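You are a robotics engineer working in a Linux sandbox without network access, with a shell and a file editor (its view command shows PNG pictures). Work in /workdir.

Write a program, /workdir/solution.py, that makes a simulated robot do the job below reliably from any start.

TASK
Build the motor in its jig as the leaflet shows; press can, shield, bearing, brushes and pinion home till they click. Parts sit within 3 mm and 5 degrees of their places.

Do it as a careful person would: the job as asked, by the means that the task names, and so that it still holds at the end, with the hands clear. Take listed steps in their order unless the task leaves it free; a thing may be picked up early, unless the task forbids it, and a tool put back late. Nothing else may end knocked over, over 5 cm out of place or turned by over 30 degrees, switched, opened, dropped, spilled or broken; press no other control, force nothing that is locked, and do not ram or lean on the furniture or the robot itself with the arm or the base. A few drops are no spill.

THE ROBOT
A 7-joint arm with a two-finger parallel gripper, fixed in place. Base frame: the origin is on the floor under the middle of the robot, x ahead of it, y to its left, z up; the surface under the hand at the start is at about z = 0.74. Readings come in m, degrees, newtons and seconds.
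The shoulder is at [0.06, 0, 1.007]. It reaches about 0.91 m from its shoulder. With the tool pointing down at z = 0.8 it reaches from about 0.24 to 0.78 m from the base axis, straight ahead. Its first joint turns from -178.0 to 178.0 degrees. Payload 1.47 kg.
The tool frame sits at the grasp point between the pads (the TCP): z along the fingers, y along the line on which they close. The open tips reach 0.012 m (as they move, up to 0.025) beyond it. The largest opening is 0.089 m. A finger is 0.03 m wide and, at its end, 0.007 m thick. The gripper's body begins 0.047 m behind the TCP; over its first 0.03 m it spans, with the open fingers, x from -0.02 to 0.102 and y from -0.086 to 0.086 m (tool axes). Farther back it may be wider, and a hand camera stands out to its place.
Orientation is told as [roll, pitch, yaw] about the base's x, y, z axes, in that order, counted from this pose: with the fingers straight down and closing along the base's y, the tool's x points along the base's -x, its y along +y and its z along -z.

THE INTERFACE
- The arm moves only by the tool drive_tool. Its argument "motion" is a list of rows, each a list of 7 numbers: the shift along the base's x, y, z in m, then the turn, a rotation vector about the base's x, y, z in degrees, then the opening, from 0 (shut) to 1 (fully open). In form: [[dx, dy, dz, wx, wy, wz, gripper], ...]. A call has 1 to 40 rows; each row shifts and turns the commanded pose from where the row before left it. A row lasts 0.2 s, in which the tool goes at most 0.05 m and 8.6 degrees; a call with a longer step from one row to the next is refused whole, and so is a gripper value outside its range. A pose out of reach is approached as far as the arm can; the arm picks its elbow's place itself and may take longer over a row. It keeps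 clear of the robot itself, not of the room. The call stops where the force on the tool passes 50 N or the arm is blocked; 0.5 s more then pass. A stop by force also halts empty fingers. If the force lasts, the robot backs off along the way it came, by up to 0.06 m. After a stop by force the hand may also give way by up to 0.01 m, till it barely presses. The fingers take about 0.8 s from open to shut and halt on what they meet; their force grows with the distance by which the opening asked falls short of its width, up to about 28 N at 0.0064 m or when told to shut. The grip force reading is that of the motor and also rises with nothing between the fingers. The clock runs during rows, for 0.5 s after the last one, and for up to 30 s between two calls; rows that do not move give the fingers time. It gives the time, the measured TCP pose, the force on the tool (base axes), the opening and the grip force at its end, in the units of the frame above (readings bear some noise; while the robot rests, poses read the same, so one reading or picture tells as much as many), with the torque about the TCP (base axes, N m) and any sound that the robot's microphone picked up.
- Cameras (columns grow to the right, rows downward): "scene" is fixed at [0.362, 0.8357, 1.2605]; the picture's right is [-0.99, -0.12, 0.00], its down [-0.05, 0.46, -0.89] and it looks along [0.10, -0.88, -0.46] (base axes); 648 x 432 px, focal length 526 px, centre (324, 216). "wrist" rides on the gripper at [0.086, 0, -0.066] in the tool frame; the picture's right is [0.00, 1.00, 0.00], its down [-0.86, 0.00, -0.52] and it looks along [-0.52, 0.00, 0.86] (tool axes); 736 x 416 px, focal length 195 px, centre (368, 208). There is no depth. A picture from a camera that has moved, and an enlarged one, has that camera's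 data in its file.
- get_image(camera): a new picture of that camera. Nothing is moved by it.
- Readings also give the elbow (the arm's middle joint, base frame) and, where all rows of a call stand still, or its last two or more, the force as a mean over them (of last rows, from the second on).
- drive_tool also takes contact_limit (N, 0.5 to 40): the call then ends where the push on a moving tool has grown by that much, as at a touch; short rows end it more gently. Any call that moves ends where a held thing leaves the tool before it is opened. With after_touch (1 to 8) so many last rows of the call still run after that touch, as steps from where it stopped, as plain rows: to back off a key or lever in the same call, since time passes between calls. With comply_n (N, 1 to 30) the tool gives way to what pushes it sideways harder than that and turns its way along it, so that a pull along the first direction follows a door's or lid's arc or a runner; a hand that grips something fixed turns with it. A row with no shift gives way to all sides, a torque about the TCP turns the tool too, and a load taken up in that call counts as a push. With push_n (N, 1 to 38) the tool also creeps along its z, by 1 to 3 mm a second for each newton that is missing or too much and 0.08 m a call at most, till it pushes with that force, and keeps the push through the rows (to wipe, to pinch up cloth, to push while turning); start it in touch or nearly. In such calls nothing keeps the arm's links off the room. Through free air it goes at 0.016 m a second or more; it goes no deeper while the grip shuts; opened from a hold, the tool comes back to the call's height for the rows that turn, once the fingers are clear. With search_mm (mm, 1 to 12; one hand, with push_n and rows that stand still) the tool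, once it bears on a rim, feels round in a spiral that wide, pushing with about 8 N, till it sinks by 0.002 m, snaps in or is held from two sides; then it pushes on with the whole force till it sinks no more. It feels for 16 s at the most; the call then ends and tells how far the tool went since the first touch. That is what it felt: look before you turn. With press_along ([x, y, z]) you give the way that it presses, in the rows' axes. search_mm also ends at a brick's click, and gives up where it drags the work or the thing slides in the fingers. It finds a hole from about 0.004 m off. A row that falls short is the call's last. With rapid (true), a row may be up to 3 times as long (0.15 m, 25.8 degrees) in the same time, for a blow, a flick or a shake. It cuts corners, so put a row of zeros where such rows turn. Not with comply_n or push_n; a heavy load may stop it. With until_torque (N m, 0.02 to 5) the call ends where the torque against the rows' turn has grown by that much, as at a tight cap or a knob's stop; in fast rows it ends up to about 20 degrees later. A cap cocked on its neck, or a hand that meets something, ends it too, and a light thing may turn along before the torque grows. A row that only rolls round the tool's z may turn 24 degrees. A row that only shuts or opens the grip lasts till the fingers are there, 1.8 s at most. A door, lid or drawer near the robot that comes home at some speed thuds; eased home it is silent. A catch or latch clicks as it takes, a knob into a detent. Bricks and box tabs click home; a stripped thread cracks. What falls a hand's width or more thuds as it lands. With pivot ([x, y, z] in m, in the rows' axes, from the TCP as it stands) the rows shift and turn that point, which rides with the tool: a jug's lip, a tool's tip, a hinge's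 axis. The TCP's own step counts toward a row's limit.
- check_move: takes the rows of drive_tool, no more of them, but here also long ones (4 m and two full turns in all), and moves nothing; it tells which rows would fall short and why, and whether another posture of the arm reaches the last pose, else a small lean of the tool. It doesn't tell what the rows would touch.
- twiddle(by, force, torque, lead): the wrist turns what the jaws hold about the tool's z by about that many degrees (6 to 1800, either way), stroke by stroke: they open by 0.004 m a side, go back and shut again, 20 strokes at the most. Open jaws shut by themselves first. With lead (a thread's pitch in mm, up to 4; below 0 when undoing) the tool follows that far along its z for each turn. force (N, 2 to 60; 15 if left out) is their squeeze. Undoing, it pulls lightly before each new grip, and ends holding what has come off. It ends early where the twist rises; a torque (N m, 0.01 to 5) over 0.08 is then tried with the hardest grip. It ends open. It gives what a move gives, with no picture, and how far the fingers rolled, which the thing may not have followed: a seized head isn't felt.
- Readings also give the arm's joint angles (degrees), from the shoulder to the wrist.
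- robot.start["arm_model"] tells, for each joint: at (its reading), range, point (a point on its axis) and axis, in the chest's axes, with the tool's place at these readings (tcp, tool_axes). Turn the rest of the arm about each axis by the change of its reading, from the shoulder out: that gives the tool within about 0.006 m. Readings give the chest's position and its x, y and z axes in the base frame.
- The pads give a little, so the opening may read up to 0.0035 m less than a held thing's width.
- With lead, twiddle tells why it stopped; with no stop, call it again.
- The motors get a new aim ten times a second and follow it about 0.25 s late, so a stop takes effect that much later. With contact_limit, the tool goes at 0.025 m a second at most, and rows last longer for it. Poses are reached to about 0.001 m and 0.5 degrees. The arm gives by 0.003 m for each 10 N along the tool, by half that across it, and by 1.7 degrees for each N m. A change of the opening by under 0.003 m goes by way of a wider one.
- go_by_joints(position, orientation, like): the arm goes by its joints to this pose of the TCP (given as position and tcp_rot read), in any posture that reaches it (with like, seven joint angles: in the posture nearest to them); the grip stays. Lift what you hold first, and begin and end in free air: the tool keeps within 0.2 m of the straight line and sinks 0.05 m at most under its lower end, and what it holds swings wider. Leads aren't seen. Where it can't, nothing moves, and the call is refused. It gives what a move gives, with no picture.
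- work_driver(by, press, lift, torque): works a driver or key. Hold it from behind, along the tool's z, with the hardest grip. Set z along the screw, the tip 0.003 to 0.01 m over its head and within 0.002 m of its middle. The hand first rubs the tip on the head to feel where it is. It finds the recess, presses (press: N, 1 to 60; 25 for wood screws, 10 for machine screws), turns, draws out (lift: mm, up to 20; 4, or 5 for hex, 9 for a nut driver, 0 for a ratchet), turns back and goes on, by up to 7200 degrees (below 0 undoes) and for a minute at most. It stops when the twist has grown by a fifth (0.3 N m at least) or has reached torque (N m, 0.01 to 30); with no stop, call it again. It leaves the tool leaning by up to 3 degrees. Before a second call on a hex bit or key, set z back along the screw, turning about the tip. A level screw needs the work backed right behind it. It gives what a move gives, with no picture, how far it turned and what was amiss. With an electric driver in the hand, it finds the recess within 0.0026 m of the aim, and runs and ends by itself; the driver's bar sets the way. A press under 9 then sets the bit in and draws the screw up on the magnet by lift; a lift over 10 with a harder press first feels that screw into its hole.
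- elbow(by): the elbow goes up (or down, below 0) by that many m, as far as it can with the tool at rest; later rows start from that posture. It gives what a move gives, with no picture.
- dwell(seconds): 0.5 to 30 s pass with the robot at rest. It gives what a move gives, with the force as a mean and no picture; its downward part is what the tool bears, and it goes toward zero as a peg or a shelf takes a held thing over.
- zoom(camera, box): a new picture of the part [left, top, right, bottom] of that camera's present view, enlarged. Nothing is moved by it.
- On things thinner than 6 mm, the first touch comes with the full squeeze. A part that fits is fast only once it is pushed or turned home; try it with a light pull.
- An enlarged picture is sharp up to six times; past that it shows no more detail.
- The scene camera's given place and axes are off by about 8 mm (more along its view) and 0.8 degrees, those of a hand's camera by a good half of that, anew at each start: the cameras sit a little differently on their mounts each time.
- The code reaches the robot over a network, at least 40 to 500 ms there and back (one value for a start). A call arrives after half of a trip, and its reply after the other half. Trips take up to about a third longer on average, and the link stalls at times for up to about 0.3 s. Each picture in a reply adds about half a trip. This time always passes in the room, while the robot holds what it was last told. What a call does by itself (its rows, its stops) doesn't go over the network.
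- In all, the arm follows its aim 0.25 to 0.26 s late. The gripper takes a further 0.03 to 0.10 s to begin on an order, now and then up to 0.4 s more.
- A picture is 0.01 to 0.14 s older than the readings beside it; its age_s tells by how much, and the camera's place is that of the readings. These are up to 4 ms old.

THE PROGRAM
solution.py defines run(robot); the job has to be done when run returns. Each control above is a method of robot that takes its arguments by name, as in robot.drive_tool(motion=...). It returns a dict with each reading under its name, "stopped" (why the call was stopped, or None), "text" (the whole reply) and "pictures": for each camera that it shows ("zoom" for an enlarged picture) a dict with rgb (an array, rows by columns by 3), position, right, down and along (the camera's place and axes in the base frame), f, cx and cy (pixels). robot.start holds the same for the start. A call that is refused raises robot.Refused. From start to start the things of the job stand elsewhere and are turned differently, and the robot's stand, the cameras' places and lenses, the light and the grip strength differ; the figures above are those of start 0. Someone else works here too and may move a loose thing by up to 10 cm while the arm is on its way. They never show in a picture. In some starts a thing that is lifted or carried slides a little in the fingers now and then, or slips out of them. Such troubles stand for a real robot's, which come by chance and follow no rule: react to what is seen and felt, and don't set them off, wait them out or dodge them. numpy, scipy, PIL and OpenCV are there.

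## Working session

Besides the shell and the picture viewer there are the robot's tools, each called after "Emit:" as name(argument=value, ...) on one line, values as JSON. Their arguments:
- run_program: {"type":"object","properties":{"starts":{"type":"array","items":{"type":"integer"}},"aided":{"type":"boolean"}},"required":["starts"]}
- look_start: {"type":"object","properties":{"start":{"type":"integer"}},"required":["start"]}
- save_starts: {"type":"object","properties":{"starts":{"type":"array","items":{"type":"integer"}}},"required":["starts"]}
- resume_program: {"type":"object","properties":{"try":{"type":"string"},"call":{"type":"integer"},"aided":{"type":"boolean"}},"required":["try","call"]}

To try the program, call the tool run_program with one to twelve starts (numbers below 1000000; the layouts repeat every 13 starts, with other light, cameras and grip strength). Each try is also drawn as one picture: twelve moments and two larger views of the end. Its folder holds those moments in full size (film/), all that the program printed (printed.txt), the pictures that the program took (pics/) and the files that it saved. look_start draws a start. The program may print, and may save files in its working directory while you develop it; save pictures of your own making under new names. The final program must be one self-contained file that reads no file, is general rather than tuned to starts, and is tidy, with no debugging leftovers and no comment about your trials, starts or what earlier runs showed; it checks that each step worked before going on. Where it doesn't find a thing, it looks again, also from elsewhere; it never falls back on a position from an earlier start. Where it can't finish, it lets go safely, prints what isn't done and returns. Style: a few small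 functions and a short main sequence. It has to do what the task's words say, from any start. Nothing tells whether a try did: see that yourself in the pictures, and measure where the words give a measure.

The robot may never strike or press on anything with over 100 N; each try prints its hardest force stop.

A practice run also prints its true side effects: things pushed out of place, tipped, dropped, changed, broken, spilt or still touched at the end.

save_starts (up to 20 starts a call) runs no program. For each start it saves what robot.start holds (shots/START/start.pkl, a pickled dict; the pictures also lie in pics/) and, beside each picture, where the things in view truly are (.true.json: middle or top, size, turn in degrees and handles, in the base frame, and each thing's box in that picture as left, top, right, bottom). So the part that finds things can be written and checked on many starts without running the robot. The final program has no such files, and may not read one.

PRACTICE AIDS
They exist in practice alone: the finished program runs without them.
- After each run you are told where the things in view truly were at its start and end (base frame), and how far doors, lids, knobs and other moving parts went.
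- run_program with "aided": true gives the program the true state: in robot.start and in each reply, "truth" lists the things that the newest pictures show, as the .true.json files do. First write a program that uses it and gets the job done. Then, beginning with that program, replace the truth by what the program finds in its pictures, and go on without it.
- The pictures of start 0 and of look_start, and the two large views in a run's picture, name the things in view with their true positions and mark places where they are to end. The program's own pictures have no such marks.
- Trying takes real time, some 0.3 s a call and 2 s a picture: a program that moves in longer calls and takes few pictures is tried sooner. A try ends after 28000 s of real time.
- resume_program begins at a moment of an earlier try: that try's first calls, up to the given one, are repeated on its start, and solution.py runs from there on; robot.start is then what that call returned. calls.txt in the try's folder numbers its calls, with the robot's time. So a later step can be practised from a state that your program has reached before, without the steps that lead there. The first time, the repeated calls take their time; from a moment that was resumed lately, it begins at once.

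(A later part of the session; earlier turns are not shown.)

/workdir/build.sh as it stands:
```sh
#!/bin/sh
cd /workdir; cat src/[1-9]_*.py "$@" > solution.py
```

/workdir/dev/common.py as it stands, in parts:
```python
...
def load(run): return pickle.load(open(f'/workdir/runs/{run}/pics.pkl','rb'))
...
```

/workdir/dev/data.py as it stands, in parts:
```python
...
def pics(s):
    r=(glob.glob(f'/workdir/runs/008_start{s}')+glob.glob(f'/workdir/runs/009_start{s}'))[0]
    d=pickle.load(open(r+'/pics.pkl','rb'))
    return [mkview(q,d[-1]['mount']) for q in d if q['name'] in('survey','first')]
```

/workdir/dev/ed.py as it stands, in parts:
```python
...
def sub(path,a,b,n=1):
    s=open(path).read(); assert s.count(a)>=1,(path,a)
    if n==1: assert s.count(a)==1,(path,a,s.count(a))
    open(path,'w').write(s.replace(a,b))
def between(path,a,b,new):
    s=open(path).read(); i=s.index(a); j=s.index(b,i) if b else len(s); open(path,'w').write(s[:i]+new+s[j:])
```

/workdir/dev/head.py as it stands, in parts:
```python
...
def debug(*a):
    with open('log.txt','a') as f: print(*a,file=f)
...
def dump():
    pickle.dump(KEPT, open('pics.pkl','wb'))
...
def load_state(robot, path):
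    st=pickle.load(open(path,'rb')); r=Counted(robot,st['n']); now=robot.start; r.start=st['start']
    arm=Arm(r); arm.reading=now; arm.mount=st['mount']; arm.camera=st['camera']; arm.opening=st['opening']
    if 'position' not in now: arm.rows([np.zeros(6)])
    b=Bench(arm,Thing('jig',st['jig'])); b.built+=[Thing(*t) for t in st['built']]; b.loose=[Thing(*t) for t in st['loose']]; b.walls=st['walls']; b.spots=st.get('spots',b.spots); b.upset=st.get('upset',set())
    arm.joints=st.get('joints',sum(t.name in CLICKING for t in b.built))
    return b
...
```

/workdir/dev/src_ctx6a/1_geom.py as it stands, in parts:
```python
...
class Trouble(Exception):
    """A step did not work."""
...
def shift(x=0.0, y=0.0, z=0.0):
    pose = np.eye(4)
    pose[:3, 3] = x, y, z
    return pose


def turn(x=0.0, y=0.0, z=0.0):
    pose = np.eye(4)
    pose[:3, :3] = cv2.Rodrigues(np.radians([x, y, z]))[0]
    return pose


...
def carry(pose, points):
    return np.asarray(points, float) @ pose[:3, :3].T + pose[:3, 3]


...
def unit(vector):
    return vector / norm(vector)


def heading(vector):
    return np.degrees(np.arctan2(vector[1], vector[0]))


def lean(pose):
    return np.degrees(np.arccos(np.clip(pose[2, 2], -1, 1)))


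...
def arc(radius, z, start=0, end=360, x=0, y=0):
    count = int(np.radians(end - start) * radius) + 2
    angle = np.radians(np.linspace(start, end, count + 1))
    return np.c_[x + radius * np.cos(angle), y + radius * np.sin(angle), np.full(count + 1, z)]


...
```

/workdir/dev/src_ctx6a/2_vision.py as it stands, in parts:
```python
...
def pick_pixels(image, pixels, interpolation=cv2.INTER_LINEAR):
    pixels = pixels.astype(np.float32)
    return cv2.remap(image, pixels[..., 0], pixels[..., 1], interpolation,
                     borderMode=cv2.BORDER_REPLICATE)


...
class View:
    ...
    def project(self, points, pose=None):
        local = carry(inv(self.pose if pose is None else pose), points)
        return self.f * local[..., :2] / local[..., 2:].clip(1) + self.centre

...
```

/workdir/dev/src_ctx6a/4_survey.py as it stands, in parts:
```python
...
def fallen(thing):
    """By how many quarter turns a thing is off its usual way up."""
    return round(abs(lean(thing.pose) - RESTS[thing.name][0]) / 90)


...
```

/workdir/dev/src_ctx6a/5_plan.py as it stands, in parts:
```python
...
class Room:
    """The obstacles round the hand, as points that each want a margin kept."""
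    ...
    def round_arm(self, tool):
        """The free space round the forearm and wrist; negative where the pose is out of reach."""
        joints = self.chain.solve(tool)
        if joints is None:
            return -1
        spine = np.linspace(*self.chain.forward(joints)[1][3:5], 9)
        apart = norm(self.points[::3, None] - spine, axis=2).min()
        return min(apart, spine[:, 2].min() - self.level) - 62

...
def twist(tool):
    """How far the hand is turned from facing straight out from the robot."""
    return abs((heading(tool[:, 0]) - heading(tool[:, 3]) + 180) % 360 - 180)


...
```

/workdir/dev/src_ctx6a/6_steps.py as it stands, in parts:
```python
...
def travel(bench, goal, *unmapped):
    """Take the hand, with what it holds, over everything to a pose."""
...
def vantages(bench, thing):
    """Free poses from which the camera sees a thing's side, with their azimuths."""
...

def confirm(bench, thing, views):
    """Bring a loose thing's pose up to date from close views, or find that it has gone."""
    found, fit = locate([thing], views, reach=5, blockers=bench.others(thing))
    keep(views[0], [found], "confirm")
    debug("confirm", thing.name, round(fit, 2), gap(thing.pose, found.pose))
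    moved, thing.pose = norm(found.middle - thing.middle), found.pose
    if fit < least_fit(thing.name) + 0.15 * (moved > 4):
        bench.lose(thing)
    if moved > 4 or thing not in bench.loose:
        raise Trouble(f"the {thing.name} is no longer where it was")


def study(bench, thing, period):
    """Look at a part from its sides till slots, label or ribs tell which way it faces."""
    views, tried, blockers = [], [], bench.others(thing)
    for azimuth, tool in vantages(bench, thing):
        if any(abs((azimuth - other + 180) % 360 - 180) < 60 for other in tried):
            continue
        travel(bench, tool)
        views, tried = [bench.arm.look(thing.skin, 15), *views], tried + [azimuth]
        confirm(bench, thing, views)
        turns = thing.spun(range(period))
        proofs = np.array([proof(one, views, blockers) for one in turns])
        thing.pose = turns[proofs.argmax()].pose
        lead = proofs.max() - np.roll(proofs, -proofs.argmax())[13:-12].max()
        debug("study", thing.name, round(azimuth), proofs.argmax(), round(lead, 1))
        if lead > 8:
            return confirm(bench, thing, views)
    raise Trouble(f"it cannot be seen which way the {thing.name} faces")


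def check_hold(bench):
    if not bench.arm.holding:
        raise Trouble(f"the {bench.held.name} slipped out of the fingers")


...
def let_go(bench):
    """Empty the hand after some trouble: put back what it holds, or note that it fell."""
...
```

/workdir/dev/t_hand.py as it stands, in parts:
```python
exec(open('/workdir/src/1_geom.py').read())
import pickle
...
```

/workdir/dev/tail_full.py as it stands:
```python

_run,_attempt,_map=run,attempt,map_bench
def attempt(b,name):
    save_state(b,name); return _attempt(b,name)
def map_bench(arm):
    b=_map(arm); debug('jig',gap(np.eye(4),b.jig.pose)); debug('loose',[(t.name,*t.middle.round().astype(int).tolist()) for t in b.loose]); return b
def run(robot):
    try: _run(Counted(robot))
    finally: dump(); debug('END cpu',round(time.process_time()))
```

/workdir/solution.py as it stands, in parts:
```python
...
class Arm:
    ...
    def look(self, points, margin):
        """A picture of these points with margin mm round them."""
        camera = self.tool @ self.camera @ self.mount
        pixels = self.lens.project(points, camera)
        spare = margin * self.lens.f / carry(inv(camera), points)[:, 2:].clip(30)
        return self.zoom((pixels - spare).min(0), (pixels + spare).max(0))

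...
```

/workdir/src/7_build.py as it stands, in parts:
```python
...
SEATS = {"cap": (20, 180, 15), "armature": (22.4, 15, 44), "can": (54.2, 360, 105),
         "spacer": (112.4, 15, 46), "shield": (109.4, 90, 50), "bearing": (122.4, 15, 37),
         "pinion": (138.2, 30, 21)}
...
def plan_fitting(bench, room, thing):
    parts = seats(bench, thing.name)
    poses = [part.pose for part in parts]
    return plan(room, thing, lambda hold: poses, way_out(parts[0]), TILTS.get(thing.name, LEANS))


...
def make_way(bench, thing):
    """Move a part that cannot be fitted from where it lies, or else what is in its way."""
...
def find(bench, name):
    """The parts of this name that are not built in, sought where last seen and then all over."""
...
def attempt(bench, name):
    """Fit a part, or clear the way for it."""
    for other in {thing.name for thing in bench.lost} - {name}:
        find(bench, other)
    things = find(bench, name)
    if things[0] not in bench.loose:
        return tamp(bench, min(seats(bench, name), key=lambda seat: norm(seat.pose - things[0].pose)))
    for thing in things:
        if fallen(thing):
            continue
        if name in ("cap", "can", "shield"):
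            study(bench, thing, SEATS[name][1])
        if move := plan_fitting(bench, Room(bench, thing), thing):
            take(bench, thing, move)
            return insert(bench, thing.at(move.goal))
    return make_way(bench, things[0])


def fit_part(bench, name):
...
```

View /workdir/runs/042_start51/film.png

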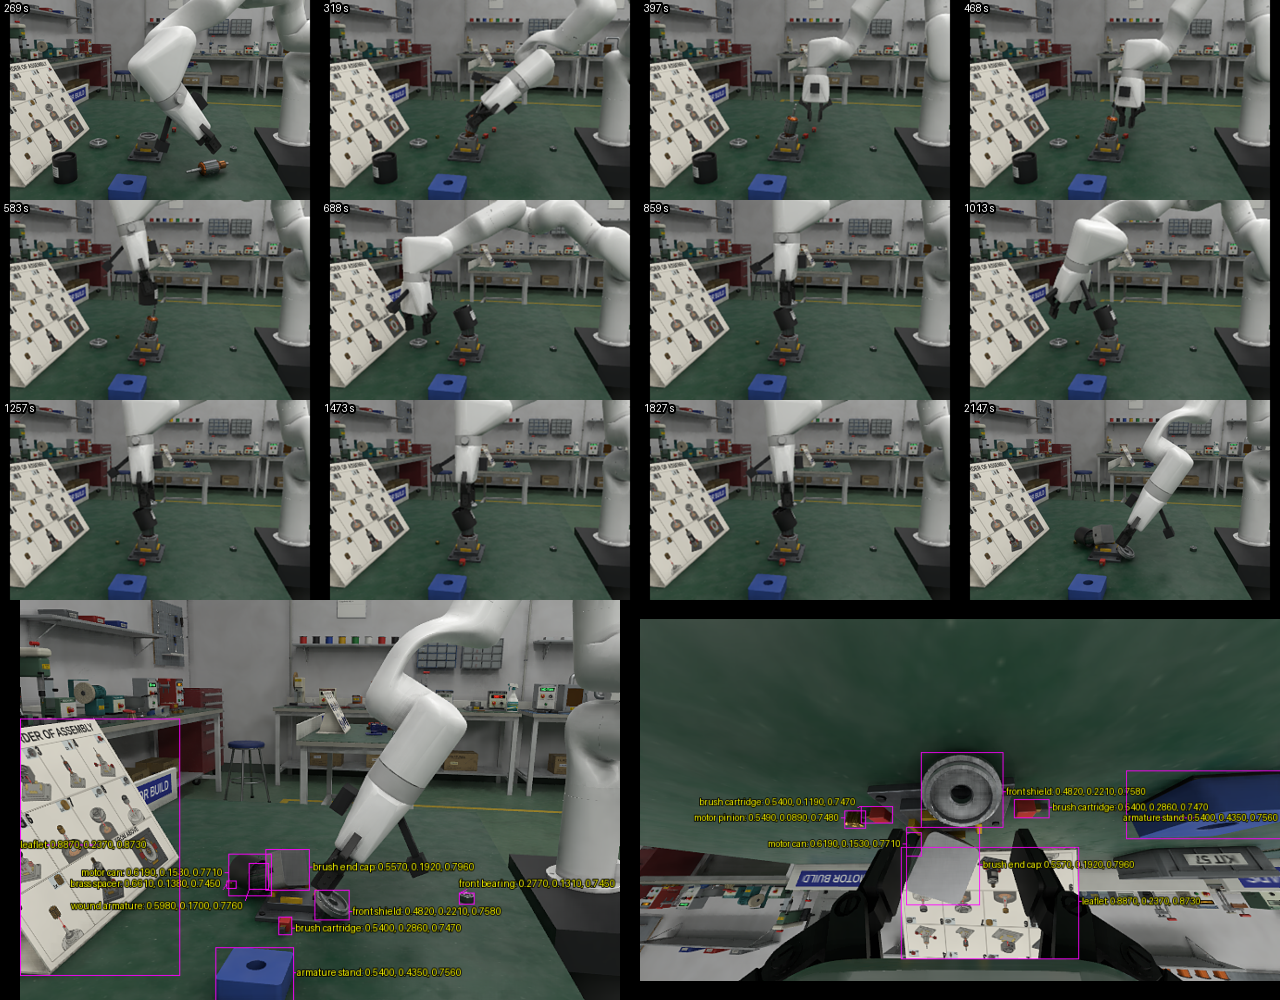

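```bash
cd /workdir; ls runs/042_start51 runs/042_start51/film runs/042_start51/pics | head -50; head -3 runs/042_start51/calls.txt | cut -c1-200
```

```text
runs/042_start51:
calls.txt
film
film.png
log.txt
pics
pics.pkl
printed.txt
solution.py
state_372.pkl
state_499.pkl
state_517.pkl
state_633.pkl
state_724.pkl
state_780.pkl
state_908.pkl
state_953.pkl
state_965.pkl
state_977.pkl
texts.txt

runs/042_start51/film:
00_269s.png
01_319s.png
02_397s.png
03_468s.png
04_583s.png
05_688s.png
06_859s.png
07_1013s.png
08_1257s.png
09_1473s.png
10_1827s.png
11_2147s.png

runs/042_start51/pics:
1027_zoom.json
1027_zoom.png
1028_zoom.json
1028_zoom.png
1029_zoom.json
1029_zoom.png
1030_zoom.json
1030_zoom.png
1031_zoom.json
1031_zoom.png
1035_zoom.json
1035_zoom.png
1039_zoom.json
1039_zoom.png
1 4.6 s go_by_joints
2 6.0 s drive_tool
3 6.3 s zoom
```

```bash
cd /workdir; python3 - <<'E'
exec(open('dev/ed.py').read())
p='src/6_steps.py'
sub(p,'''def study(bench, thing, period):
    """Look at a part from its sides till slots, label or ribs tell which way it faces."""''','''def label_inverted(can, views):
    """Whether the can's label has its title at the bottom: the can is otherwise alike at both ends."""
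    view = min(views, key=lambda view: unit(carry(inv(can.pose), view.pose[:3, 3])[:2])[1])

    def tone(*heights):
        points = carry(can.pose, np.vstack([arc(28.5, z, -119, -61) for z in heights]))
        return pick_pixels(view.smooth, view.project(points)[None]).mean()

    debug("label", tone(36.7, 37.7, 38.7) / tone(34, 35) / (tone(21.3, 22.3, 23.3) / tone(25, 26)))
    return tone(36.7, 37.7, 38.7) / tone(34, 35) > tone(21.3, 22.3, 23.3) / tone(25, 26)


def study(bench, thing, period):
    """Look at a part from its sides till slots, label or ribs tell which way it faces; returns the views."""''')
sub(p,'''            return confirm(bench, thing, views)
    raise Trouble(f"it cannot''','''            confirm(bench, thing, views)
            return views
    raise Trouble(f"it cannot''')
p='src/7_build.py'
sub(p,'''        if fallen(thing):
            continue
        if name in ("cap", "can", "shield"):
            study(bench, thing, SEATS[name][1])
        if move := plan_fitting(bench, Room(bench, thing), thing):
''','''        if name in ("cap", "can", "shield") and not fallen(thing):
            views = study(bench, thing, SEATS[name][1])
            if name == "can" and name in bench.upset and label_inverted(thing, views):
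                thing.pose = thing.pose @ shift(z=thing.shape.height) @ turn(y=180)
        if not fallen(thing) and (move := plan_fitting(bench, Room(bench, thing), thing)):
''')
E
grep "STATE can" runs/040_start44/log.txt runs/040_start39/log.txt
cat > dev/tail_x.py <<'E'

def run(robot):
    b=load_state(robot,'/workdir/runs/040_start39/state_NNN.pkl')
    try:
        can=find(b,'can')[0]; study(b,can,360)
        can.pose=can.pose@shift(z=60)@turn(y=180)
        b.upset.add('can')
        for k in range(6):
            can=find(b,'can')[0]
            debug('STATE dev',k,round(lean(can.pose)))
            if not fallen(can): break
            try: make_way(b,can)
            except Trouble as t: debug('TROUBLE',t); let_go(b)
        debug('STATE now inverted')
        fit_part(b,'can')
    finally: dump(); debug('END cpu',round(time.process_time()))
E
```

```text
runs/040_start44/log.txt:STATE can 259 t 450.6 cpu 52
runs/040_start39/log.txt:STATE can 227 t 380.0 cpu 33
```

```bash
cd /workdir; sed -i 's/state_NNN/state_227/' dev/tail_x.py; cp dev/tail_x.py dev/tail_invert.py; ./build.sh dev/head.py dev/tail_x.py
```

```text
(no output)
```

Emit:
resume_program(try="040_start39", call=227)

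```text
start 39: the program crashed; ended at 877 s after 210 calls; force stops 0; side effects: none; picture: runs/044_start39/film.png
truly, at the start (base frame, m): brush end cap middle [0.704, 0.183, 0.76], turned 150.0 degrees; wound armature middle [0.467, 0.084, 0.759], turned 46.0 degrees; brass spacer middle [0.382, 0.28, 0.745], turned -165.0 degrees; motor can middle [0.449, 0.202, 0.77], turned 42.0 degrees; front shield middle [0.574, 0.235, 0.749], turned -38.0 degrees; front bearing middle [0.683, -0.131, 0.745], turned 128.0 degrees; brush cartridge middle [0.568, -0.07, 0.747], turned -30.0 degrees; brush cartridge middle [0.491, -0.025, 0.747], turned -23.0 degrees; motor pinion middle [0.642, 0.107, 0.748], turned 71.0 degrees
truly, at the end (base frame, m): brush end cap middle [0.54, 0.1, 0.78], turned 90.0 degrees; wound armature middle [0.54, 0.1, 0.827], turned -113.0 degrees; brass spacer middle [0.382, 0.28, 0.745], turned -165.0 degrees; motor can middle [0.54, -0.099, 0.77], turned -76.0 degrees; front shield middle [0.574, 0.235, 0.749], turned -38.0 degrees; front bearing middle [0.683, -0.131, 0.745], turned 128.0 degrees; brush cartridge middle [0.54, 0.131, 0.783], turned -180.0 degrees; brush cartridge middle [0.54, 0.068, 0.783], turned 0.0 degrees; motor pinion middle [0.642, 0.107, 0.748], turned 71.0 degrees; leaflet middle [0.868, 0.114, 0.873], turned -92.0 degrees; armature stand middle [0.54, 0.335, 0.756], turned -90.0 degrees
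Traceback (most recent call last):
  File "solution.py", line 1548, in run
    fit_part(b,'can')
    ~~~~~~~~^^^^^^^^^
  File "solution.py", line 1470, in fit_part
    raise Trouble(f"the {name} could not be fitted")
<run_path>.Trouble: the can could not be fitted
```

```bash
cd /workdir; d=$(ls -d runs/* | tail -1); echo $d; grep -v "  id\|  tilts\|   step\|STOP" $d/log.txt | cut -c1-150 | head -80
```

```text
runs/044_start39
confirm can 0.83 [-0.07 -0.78 -0.02 -0.    0.02  0.37]
study can 74 0 9.3
confirm can 0.83 [-0.01 -0.02 -0.01 -0.    0.01 -0.  ]
STATE dev 0 180
move aside can [ 568.37 -108.63  768.35] 180 90
confirm can 0.63 [ 0.02  0.28  0.02  0.01 -0.01 -0.19]
grip can 56.8 tilt 58 [ 0.25 -0.26  0.24  0.03  0.04 -0.08]
STATE dev 1 90
move aside can [539.75 -99.67 739.95] 90 0
confirm can 0.75 [ 0.42  2.24 -0.1   0.01  0.05  0.07]
grip can 56.7 tilt 58 [-0.05 -0.3  -0.09  0.44  0.13 -0.  ]
STATE dev 2 0
STATE now inverted
confirm can 0.82 [-0.21  0.16  0.    0.01  0.02  3.4 ]
study can 40 1 10.8
confirm can 0.82 [-0.01  0.    0.    0.    0.01 -1.  ]
label 1.0597377
move aside can [ 568.85 -106.91  768.28] 180 90
confirm can 0.69 [ 0.16  0.15  0.07 -0.   -0.04 -0.01]
grip can 56.6 tilt 58 [ 0.01 -0.15  0.57 -0.02  0.28  0.05]
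move aside can [539.73 -99.67 739.95] 90 0
confirm can 0.75 [-0.13 -0.73 -0.04 -0.    0.   -0.42]
grip can 56.7 tilt 58 [-0.14 -0.18  0.34  0.1  -0.23  0.24]
confirm can 0.82 [-0.07  0.05 -0.02  0.01  0.02 -1.39]
study can 40 0 15.5
confirm can 0.82 [-0.02 -0.   -0.01  0.01  0.01 -0.01]
label 1.0444826
move aside can [569.74 -99.83 768.37] 180 90
confirm can 0.64 [-0.04  0.59  0.11 -0.05 -0.01  0.06]
grip can 56.9 tilt 58 [ 0.15  0.31  0.16 -0.28 -0.03 -0.07]
move aside can [539.73 -99.66 739.95] 90 0
confirm can 0.67 [-0.04  0.52  0.04  0.   -0.02  0.15]
grip can 56.7 tilt 32 [ 0.02  0.73  0.24  0.17  0.32 -0.33]
confirm can 0.8 [-0.2   0.09  0.01  0.    0.01 -0.4 ]
study can 40 1 5.5
confirm can 0.81 [-0.    0.04  0.03  0.02 -0.   -0.99]
study can -60 0 28.8
confirm can 0.81 [ 0.    0.01  0.    0.01  0.   -0.01]
label 1.0401837
move aside can [ 568.61 -107.81  768.28] 180 90
confirm can 0.65 [ 0.1  -0.06  0.05  0.   -0.06  0.58]
grip can 56.8 tilt 58 [-0.34 -0.11  0.04 -0.21  0.32 -0.1 ]
move aside can [539.72 -99.66 739.96] 90 0
confirm can 0.74 [-0.01  0.83 -0.09  0.01  0.04  0.16]
grip can 56.6 tilt 58 [-0.29  0.51  0.44 -0.04 -0.13 -0.31]
confirm can 0.81 [ 0.38  0.54 -0.03 -0.01  0.01  2.12]
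study can 40 0 10.5
confirm can 0.81 [-0.02 -0.02 -0.02 -0.    0.01 -0.  ]
label 1.0626295
move aside can [ 568.9  -106.73  768.38] 180 90
confirm can 0.63 [-0.1   0.07  0.11 -0.04  0.01  0.34]
grip can 56.8 tilt 58 [-0.08 -0.35  0.68  0.15 -0.18  0.19]
move aside can [539.76 -99.67 739.97] 90 0
confirm can 0.73 [-0.85 -1.58 -0.1   0.02  0.07  0.06]
grip can 57.0 tilt 58 [ 0.29  0.01 -0.02 -0.33  0.   -0.06]
confirm can 0.8 [ 0.12  0.27 -0.07  0.    0.03 -3.58]
study can 40 0 1.1
confirm can 0.8 [-0.2  -0.08 -0.07  0.    0.    0.17]
study can -60 0 9.7
confirm can 0.8 [-0.    0.   -0.01  0.    0.    0.01]
label 1.0346863
move aside can [ 568.42 -108.45  768.28] 180 90
confirm can 0.71 [ 0.03  0.4   0.14 -0.02  0.01  0.13]
grip can 56.9 tilt 58 [ 0.35 -0.09 -0.06  0.02 -0.23 -0.05]
move aside can [539.74 -99.67 739.95] 90 0
confirm can 0.76 [-0.23  0.85 -0.08  0.    0.02 -0.04]
grip can 56.7 tilt 58 [ 0.44 -0.22 -0.22 -0.08 -0.1  -0.23]
END cpu 33
```

```bash
cd /workdir; grep -c "  id" runs/044_start39/log.txt; grep "  id\|  tilts" runs/044_start39/log.txt | head; python3 - <<'E'
import pickle, numpy as np, cv2
K=pickle.load(open('runs/044_start39/pics.pkl','rb'))
ims=[]
for i,k in enumerate(K):
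    if k['name']=='confirm':
        im=cv2.resize(k['rgb'],(220,int(220*k['rgb'].shape[0]/k['rgb'].shape[1])))
        c=np.zeros((220,220,3),np.uint8); c[:min(220,im.shape[0])]=im[:220]
        cv2.putText(c,f"{i} z={k['things'][0][1][2,2]:.0f}",(2,14),0,.5,(255,255,0),1); ims.append(c)
ims=ims[:24]
while len(ims)%6: ims.append(ims[0]*0)
cv2.imwrite('/tmp/m.png',np.vstack([np.hstack(ims[i:i+6]) for i in range(0,len(ims),6)])[...,::-1])
E
```

```text
0
```

View /tmp/m.png

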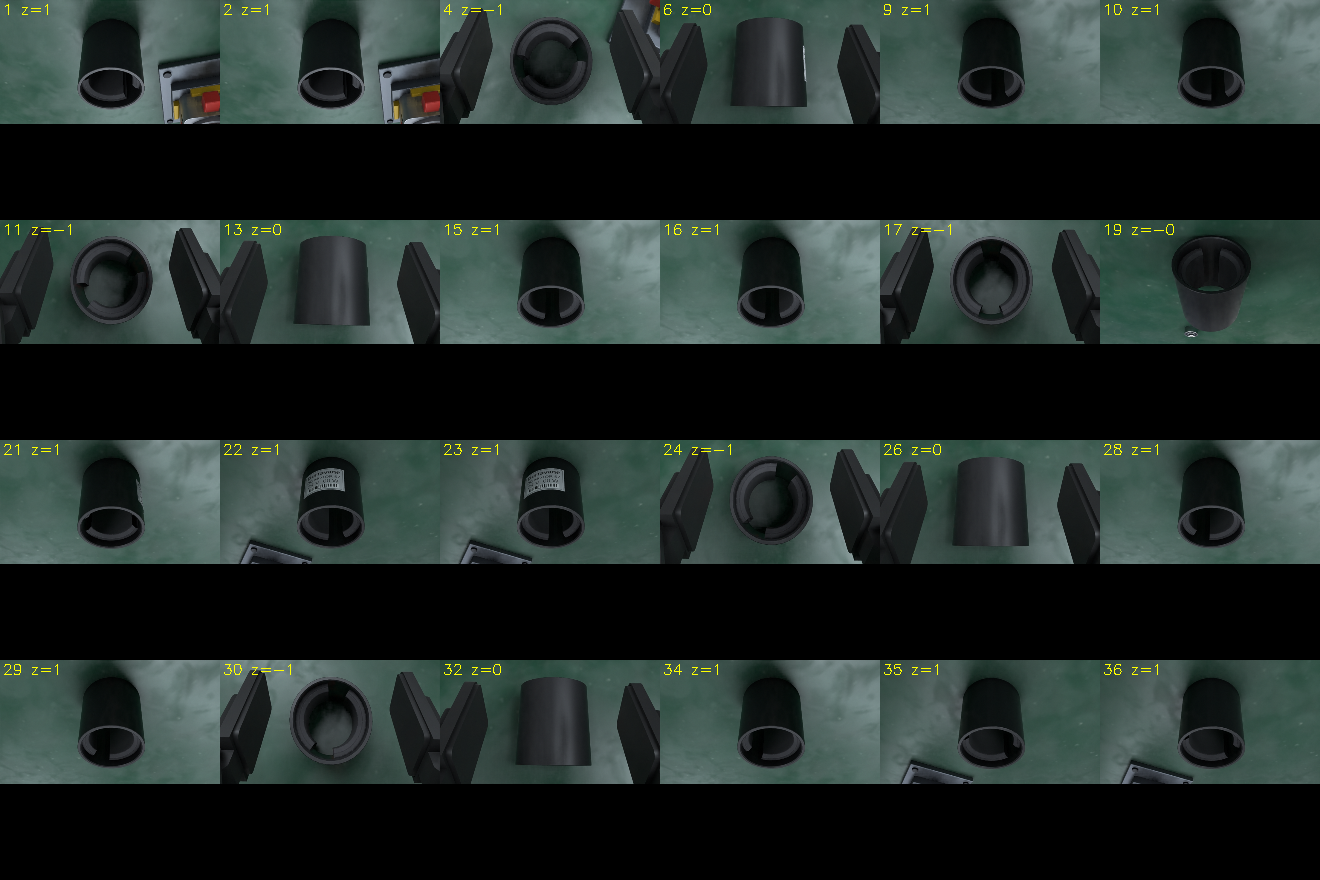

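```bash
cd /workdir; python3 - <<'E'
exec(open('dev/ed.py').read())
p='src/6_steps.py'
between(p,'def label_inverted(','def study(','')
s=open(p).read()
print(s[s.index('def confirm('):s.index('def check_hold')])
E
cat dev/ed.py
```

```text
def confirm(bench, thing, views):
    """Bring a loose thing's pose up to date from close views, or find that it has gone."""
    found, fit = locate([thing], views, reach=5, blockers=bench.others(thing))
    keep(views[0], [found], "confirm")
    debug("confirm", thing.name, round(fit, 2), gap(thing.pose, found.pose))
    moved, thing.pose = norm(found.middle - thing.middle), found.pose
    if fit < least_fit(thing.name) + 0.15 * (moved > 4):
        bench.lose(thing)
    if moved > 4 or thing not in bench.loose:
        raise Trouble(f"the {thing.name} is no longer where it was")


def study(bench, thing, period):
    """Look at a part from its sides till slots, label or ribs tell which way it faces; returns the views."""
    views, tried, blockers = [], [], bench.others(thing)
    for azimuth, tool in vantages(bench, thing):
        if any(abs((azimuth - other + 180) % 360 - 180) < 60 for other in tried):
            continue
        travel(bench, tool)
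        views, tried = [bench.arm.look(thing.skin, 15), *views], tried + [azimuth]
        confirm(bench, thing, views)
        turns = thing.spun(range(period))
        proofs = np.array([proof(one, views, blockers) for one in turns])
        thing.pose = turns[proofs.argmax()].pose
        lead = proofs.max() - np.roll(proofs, -proofs.argmax())[13:-12].max()
        debug("study", thing.name, round(azimuth), proofs.argmax(), round(lead, 1))
        if lead > 8:
            confirm(bench, thing, views)
            return views
    raise Trouble(f"it cannot be seen which way the {thing.name} faces")



import os; os.chdir('/workdir')
def sub(path,a,b,n=1):
    s=open(path).read(); assert s.count(a)>=1,(path,a)
    if n==1: assert s.count(a)==1,(path,a,s.count(a))
    open(path,'w').write(s.replace(a,b))
def between(path,a,b,new):
    s=open(path).read(); i=s.index(a); j=s.index(b,i) if b else len(s); open(path,'w').write(s[:i]+new+s[j:])
```

```bash
cd /workdir; python3 - <<'E'
exec(open('dev/ed.py').read())
p='src/6_steps.py'
sub(p,"which way it faces; returns the views.","which way it faces.")
sub(p,'''            confirm(bench, thing, views)
            return views
    raise Trouble(f"it cannot be seen which way the {thing.name} faces")

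''','''            return confirm(bench, thing, views)
    raise Trouble(f"it cannot be seen which way the {thing.name} faces")


def inverted(bench, can):
    """Whether the can's label has its bold title at the bottom; the can's two ends are alike."""
    front = heading(-can.pose[:, 1])
    _, tool = min(vantages(bench, can), key=lambda vantage: apart(vantage[0], front))
    travel(bench, tool)
    view = bench.arm.look(can.skin, 15)
    confirm(bench, can, [view])

    def tone(*heights):
        points = carry(can.pose, np.vstack([arc(28.5, z, -119, -61) for z in heights]))
        return pick_pixels(view.smooth, view.project(points)[None]).mean()

    debug("label", tone(36.7, 37.7, 38.7) / tone(34, 35) / (tone(21.3, 22.3, 23.3) / tone(25, 26)))
    return tone(36.7, 37.7, 38.7) / tone(34, 35) > tone(21.3, 22.3, 23.3) / tone(25, 26)
''')
sub(p,"if any(abs((azimuth - other + 180) % 360 - 180) < 60 for other in tried):","if any(apart(azimuth, other) < 60 for other in tried):")
sub('src/1_geom.py','def lean(pose):','''def apart(angle, other):
    return abs((angle - other + 180) % 360 - 180)


def lean(pose):''')
sub('src/5_plan.py',"return abs((heading(tool[:, 0]) - heading(tool[:, 3]) + 180) % 360 - 180)","return apart(heading(tool[:, 0]), heading(tool[:, 3]))")
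sub('src/5_plan.py','''        apart = norm(self.points[::3, None] - spine, axis=2).min()
        return min(apart, spine''','''        nearest = norm(self.points[::3, None] - spine, axis=2).min()
        return min(nearest, spine''')
p='src/7_build.py'
sub(p,'''            views = study(bench, thing, SEATS[name][1])
            if name == "can" and name in bench.upset and label_inverted(thing, views):''','''            study(bench, thing, SEATS[name][1])
            if name == "can" and name in bench.upset and inverted(bench, thing):''')
s=open('src/6_steps.py').read(); print(repr(s[s.index('tone(25, 26)\n\n'):][:60]))
E
./build.sh dev/head.py dev/tail_invert.py; python3 -m pyflakes solution.py 2>&1 | head
```

```text
'tone(25, 26)\n\ndef check_hold(bench):\n    if not bench.arm.ho'
python3.13: No module named pyflakes
```

Emit:
resume_program(try="040_start39", call=227)

```text
start 39: the program ran to its end; ended at 637 s after 115 calls; force stops 0; side effects: none; picture: runs/045_start39/film.png
truly, at the start (base frame, m): brush end cap middle [0.704, 0.183, 0.76], turned 150.0 degrees; wound armature middle [0.467, 0.084, 0.759], turned 46.0 degrees; brass spacer middle [0.382, 0.28, 0.745], turned -165.0 degrees; motor can middle [0.449, 0.202, 0.77], turned 42.0 degrees; front shield middle [0.574, 0.235, 0.749], turned -38.0 degrees; front bearing middle [0.683, -0.131, 0.745], turned 128.0 degrees; brush cartridge middle [0.568, -0.07, 0.747], turned -30.0 degrees; brush cartridge middle [0.491, -0.025, 0.747], turned -23.0 degrees; motor pinion middle [0.642, 0.107, 0.748], turned 71.0 degrees
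truly, at the end (base frame, m): brush end cap middle [0.54, 0.1, 0.78], turned 90.0 degrees; wound armature middle [0.54, 0.1, 0.827], turned -113.0 degrees; brass spacer middle [0.382, 0.28, 0.745], turned -165.0 degrees; motor can middle [0.54, 0.1, 0.824], turned -90.0 degrees; front shield middle [0.574, 0.235, 0.749], turned -38.0 degrees; front bearing middle [0.683, -0.131, 0.745], turned 128.0 degrees; brush cartridge middle [0.54, 0.131, 0.783], turned -180.0 degrees; brush cartridge middle [0.54, 0.068, 0.783], turned 0.0 degrees; motor pinion middle [0.642, 0.107, 0.748], turned 71.0 degrees; armature stand middle [0.54, 0.335, 0.756], turned -90.0 degrees; leaflet middle [0.868, 0.114, 0.873], turned -92.0 degrees
```

```bash
cd /workdir; d=$(ls -d runs/* | tail -1); echo $d; grep -v "  id\|  tilts\|   step\|STOP\|confirm" $d/log.txt | cut -c1-150 | head -50
```

```text
runs/045_start39
study can 74 0 8.0
STATE dev 0 180
move aside can [ 568.38 -108.6   768.35] 180 90
grip can 56.9 tilt 58 [ 0.41  0.1   0.16 -0.03  0.14  0.14]
STATE dev 1 90
move aside can [539.75 -99.67 739.95] 90 0
grip can 56.7 tilt 58 [-0.23 -0.47  0.01  0.26  0.1   0.14]
STATE dev 2 0
STATE now inverted
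study can 40 1 10.4
label 1.0307213
move aside can [ 568.8  -107.12  768.28] 180 90
grip can 56.6 tilt 58 [-0.5   0.42  0.43 -0.2  -0.21 -0.34]
move aside can [539.73 -99.67 739.95] 90 0
grip can 56.6 tilt 58 [-0.38 -0.18  0.34 -0.34 -0.27 -0.01]
study can 40 0 13.9
label 0.8546725
grip can 56.8 tilt 0 [ 0.15  0.08 -0.15 -0.26  0.15 -0.03]
sight can 0.66 [-0.01  0.09 -0.34  0.08 -0.07  0.04] 0.66 [-0.05  0.09 -0.36  0.1  -0.07  0.02]
hover [-0.45 -0.03 -0.3   0.13 -0.15 -0.29]
   [339] HEARD snap
push 8 False [ 0.05 -0.73  0.    0.03 -0.17 -0.29] [-2.28 -0.75  3.73]
END cpu 12
```

```bash
cd /workdir; python3 - <<'E'
exec(open('dev/ed.py').read())
sub('src/6_steps.py','''    return tone(36.7, 37.7, 38.7) / tone(34, 35) > tone(21.3, 22.3, 23.3) / tone(25, 26)
''','''    return tone(36.7, 37.7, 38.7) / tone(34, 35) > 0.98 * tone(21.3, 22.3, 23.3) / tone(25, 26)

''')
import pickle, numpy as np, cv2
K=pickle.load(open('runs/045_start39/pics.pkl','rb'))
ims=[]
for i,k in enumerate(K):
    if k['name']=='confirm' and abs(k['things'][0][1][2,2]-1)<.1:
        im=cv2.resize(k['rgb'],(400,226))[::-1,::-1].copy()
        cv2.putText(im,f"{i}",(2,14),0,.5,(255,255,0),1); ims.append(im)
ims=ims[2:8]
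cv2.imwrite('/tmp/m.png',np.vstack([np.hstack(ims[i:i+3]) for i in range(0,len(ims),3)])[...,::-1])
E
```

```text
(no output)
```

View /tmp/m.png

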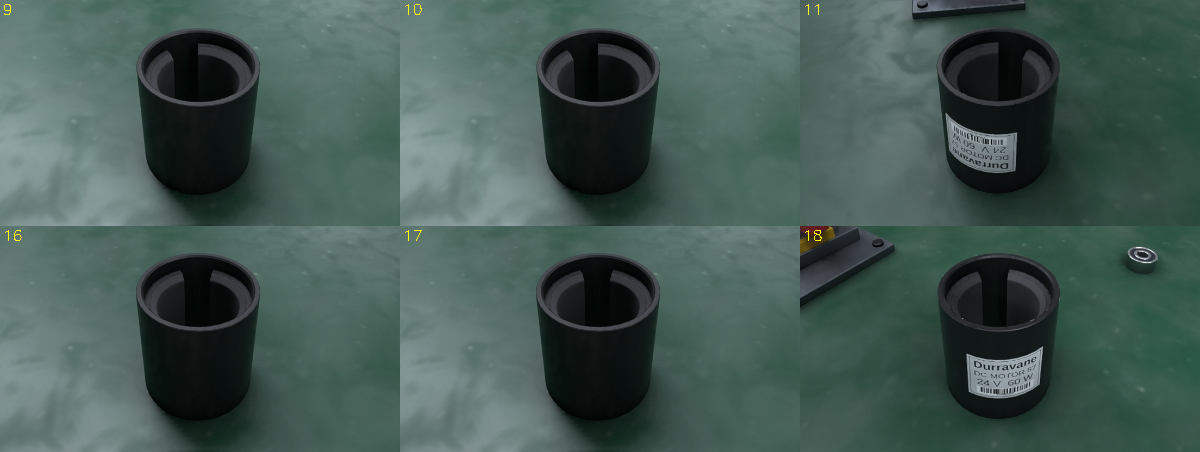

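```bash
cd /workdir; ./build.sh dev/head.py dev/tail_full.py; python3 -c "import ast;ast.parse(open('solution.py').read())"; cat dev/summ.py
```

```text
import sys,re,glob
# summ.py runprefix...: one line of events per run
for pre in sys.argv[1:]:
  for d in sorted(glob.glob(f'/workdir/runs/{pre}*'),key=lambda d:(d.split('/')[-1][:3],int(d.split('start')[-1]))):
    out=[]
    try: L=open(d+'/log.txt').read().split('\n')
    except: continue
    for l in L:
        w=l.replace('[',' ').replace(']',' ').split()
        if not w: continue
        if w[0]=='STATE': out.append(f'| {w[1]}@{w[2]}')
        elif w[0]=='grip' and w[4]!='0' and w[1] not in('brush',): out.append('t'+w[4])
        elif w[0]=='push': 
            v=list(map(float,w[3:6])); s=max(v,key=abs) if 0 else (v[2] if 'brush' not in [o for o in out if o.startswith('|')][-1] else v[1])
            out.append(('F' if w[2]=='True' else 'p')+f'{s:.1f}')
        elif w[0]=='tamp': out.append('T')
        elif w[0]=='mend': out.append('MEND:'+w[1])
        elif 'HEARD' in l: out.append('*'+l.split('HEARD ')[1].replace(', ','+'))
        elif w[0]=='TROUBLE': out.append('!!'+l[8:].split('[')[0][:70]+str(list(map(lambda x:round(float(x)),w[-3:]))))
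        elif w[0]=='move': out.append('MOVE:'+w[2])
        elif w[0]=='sight':
            v=list(map(float,w[3:9])); u=list(map(float,w[10:16])); use=u if float(w[9])>float(w[2])+.08 else v
            if max(map(abs,use))>2: out.append('slid'+str([round(x,1) for x in use]))
        elif w[0]=='in': out.append('seat?'+w[3])
        elif w[0]=='END': out.append(l)
    print(d.split('/')[-1],' '.join(out)); print()
```

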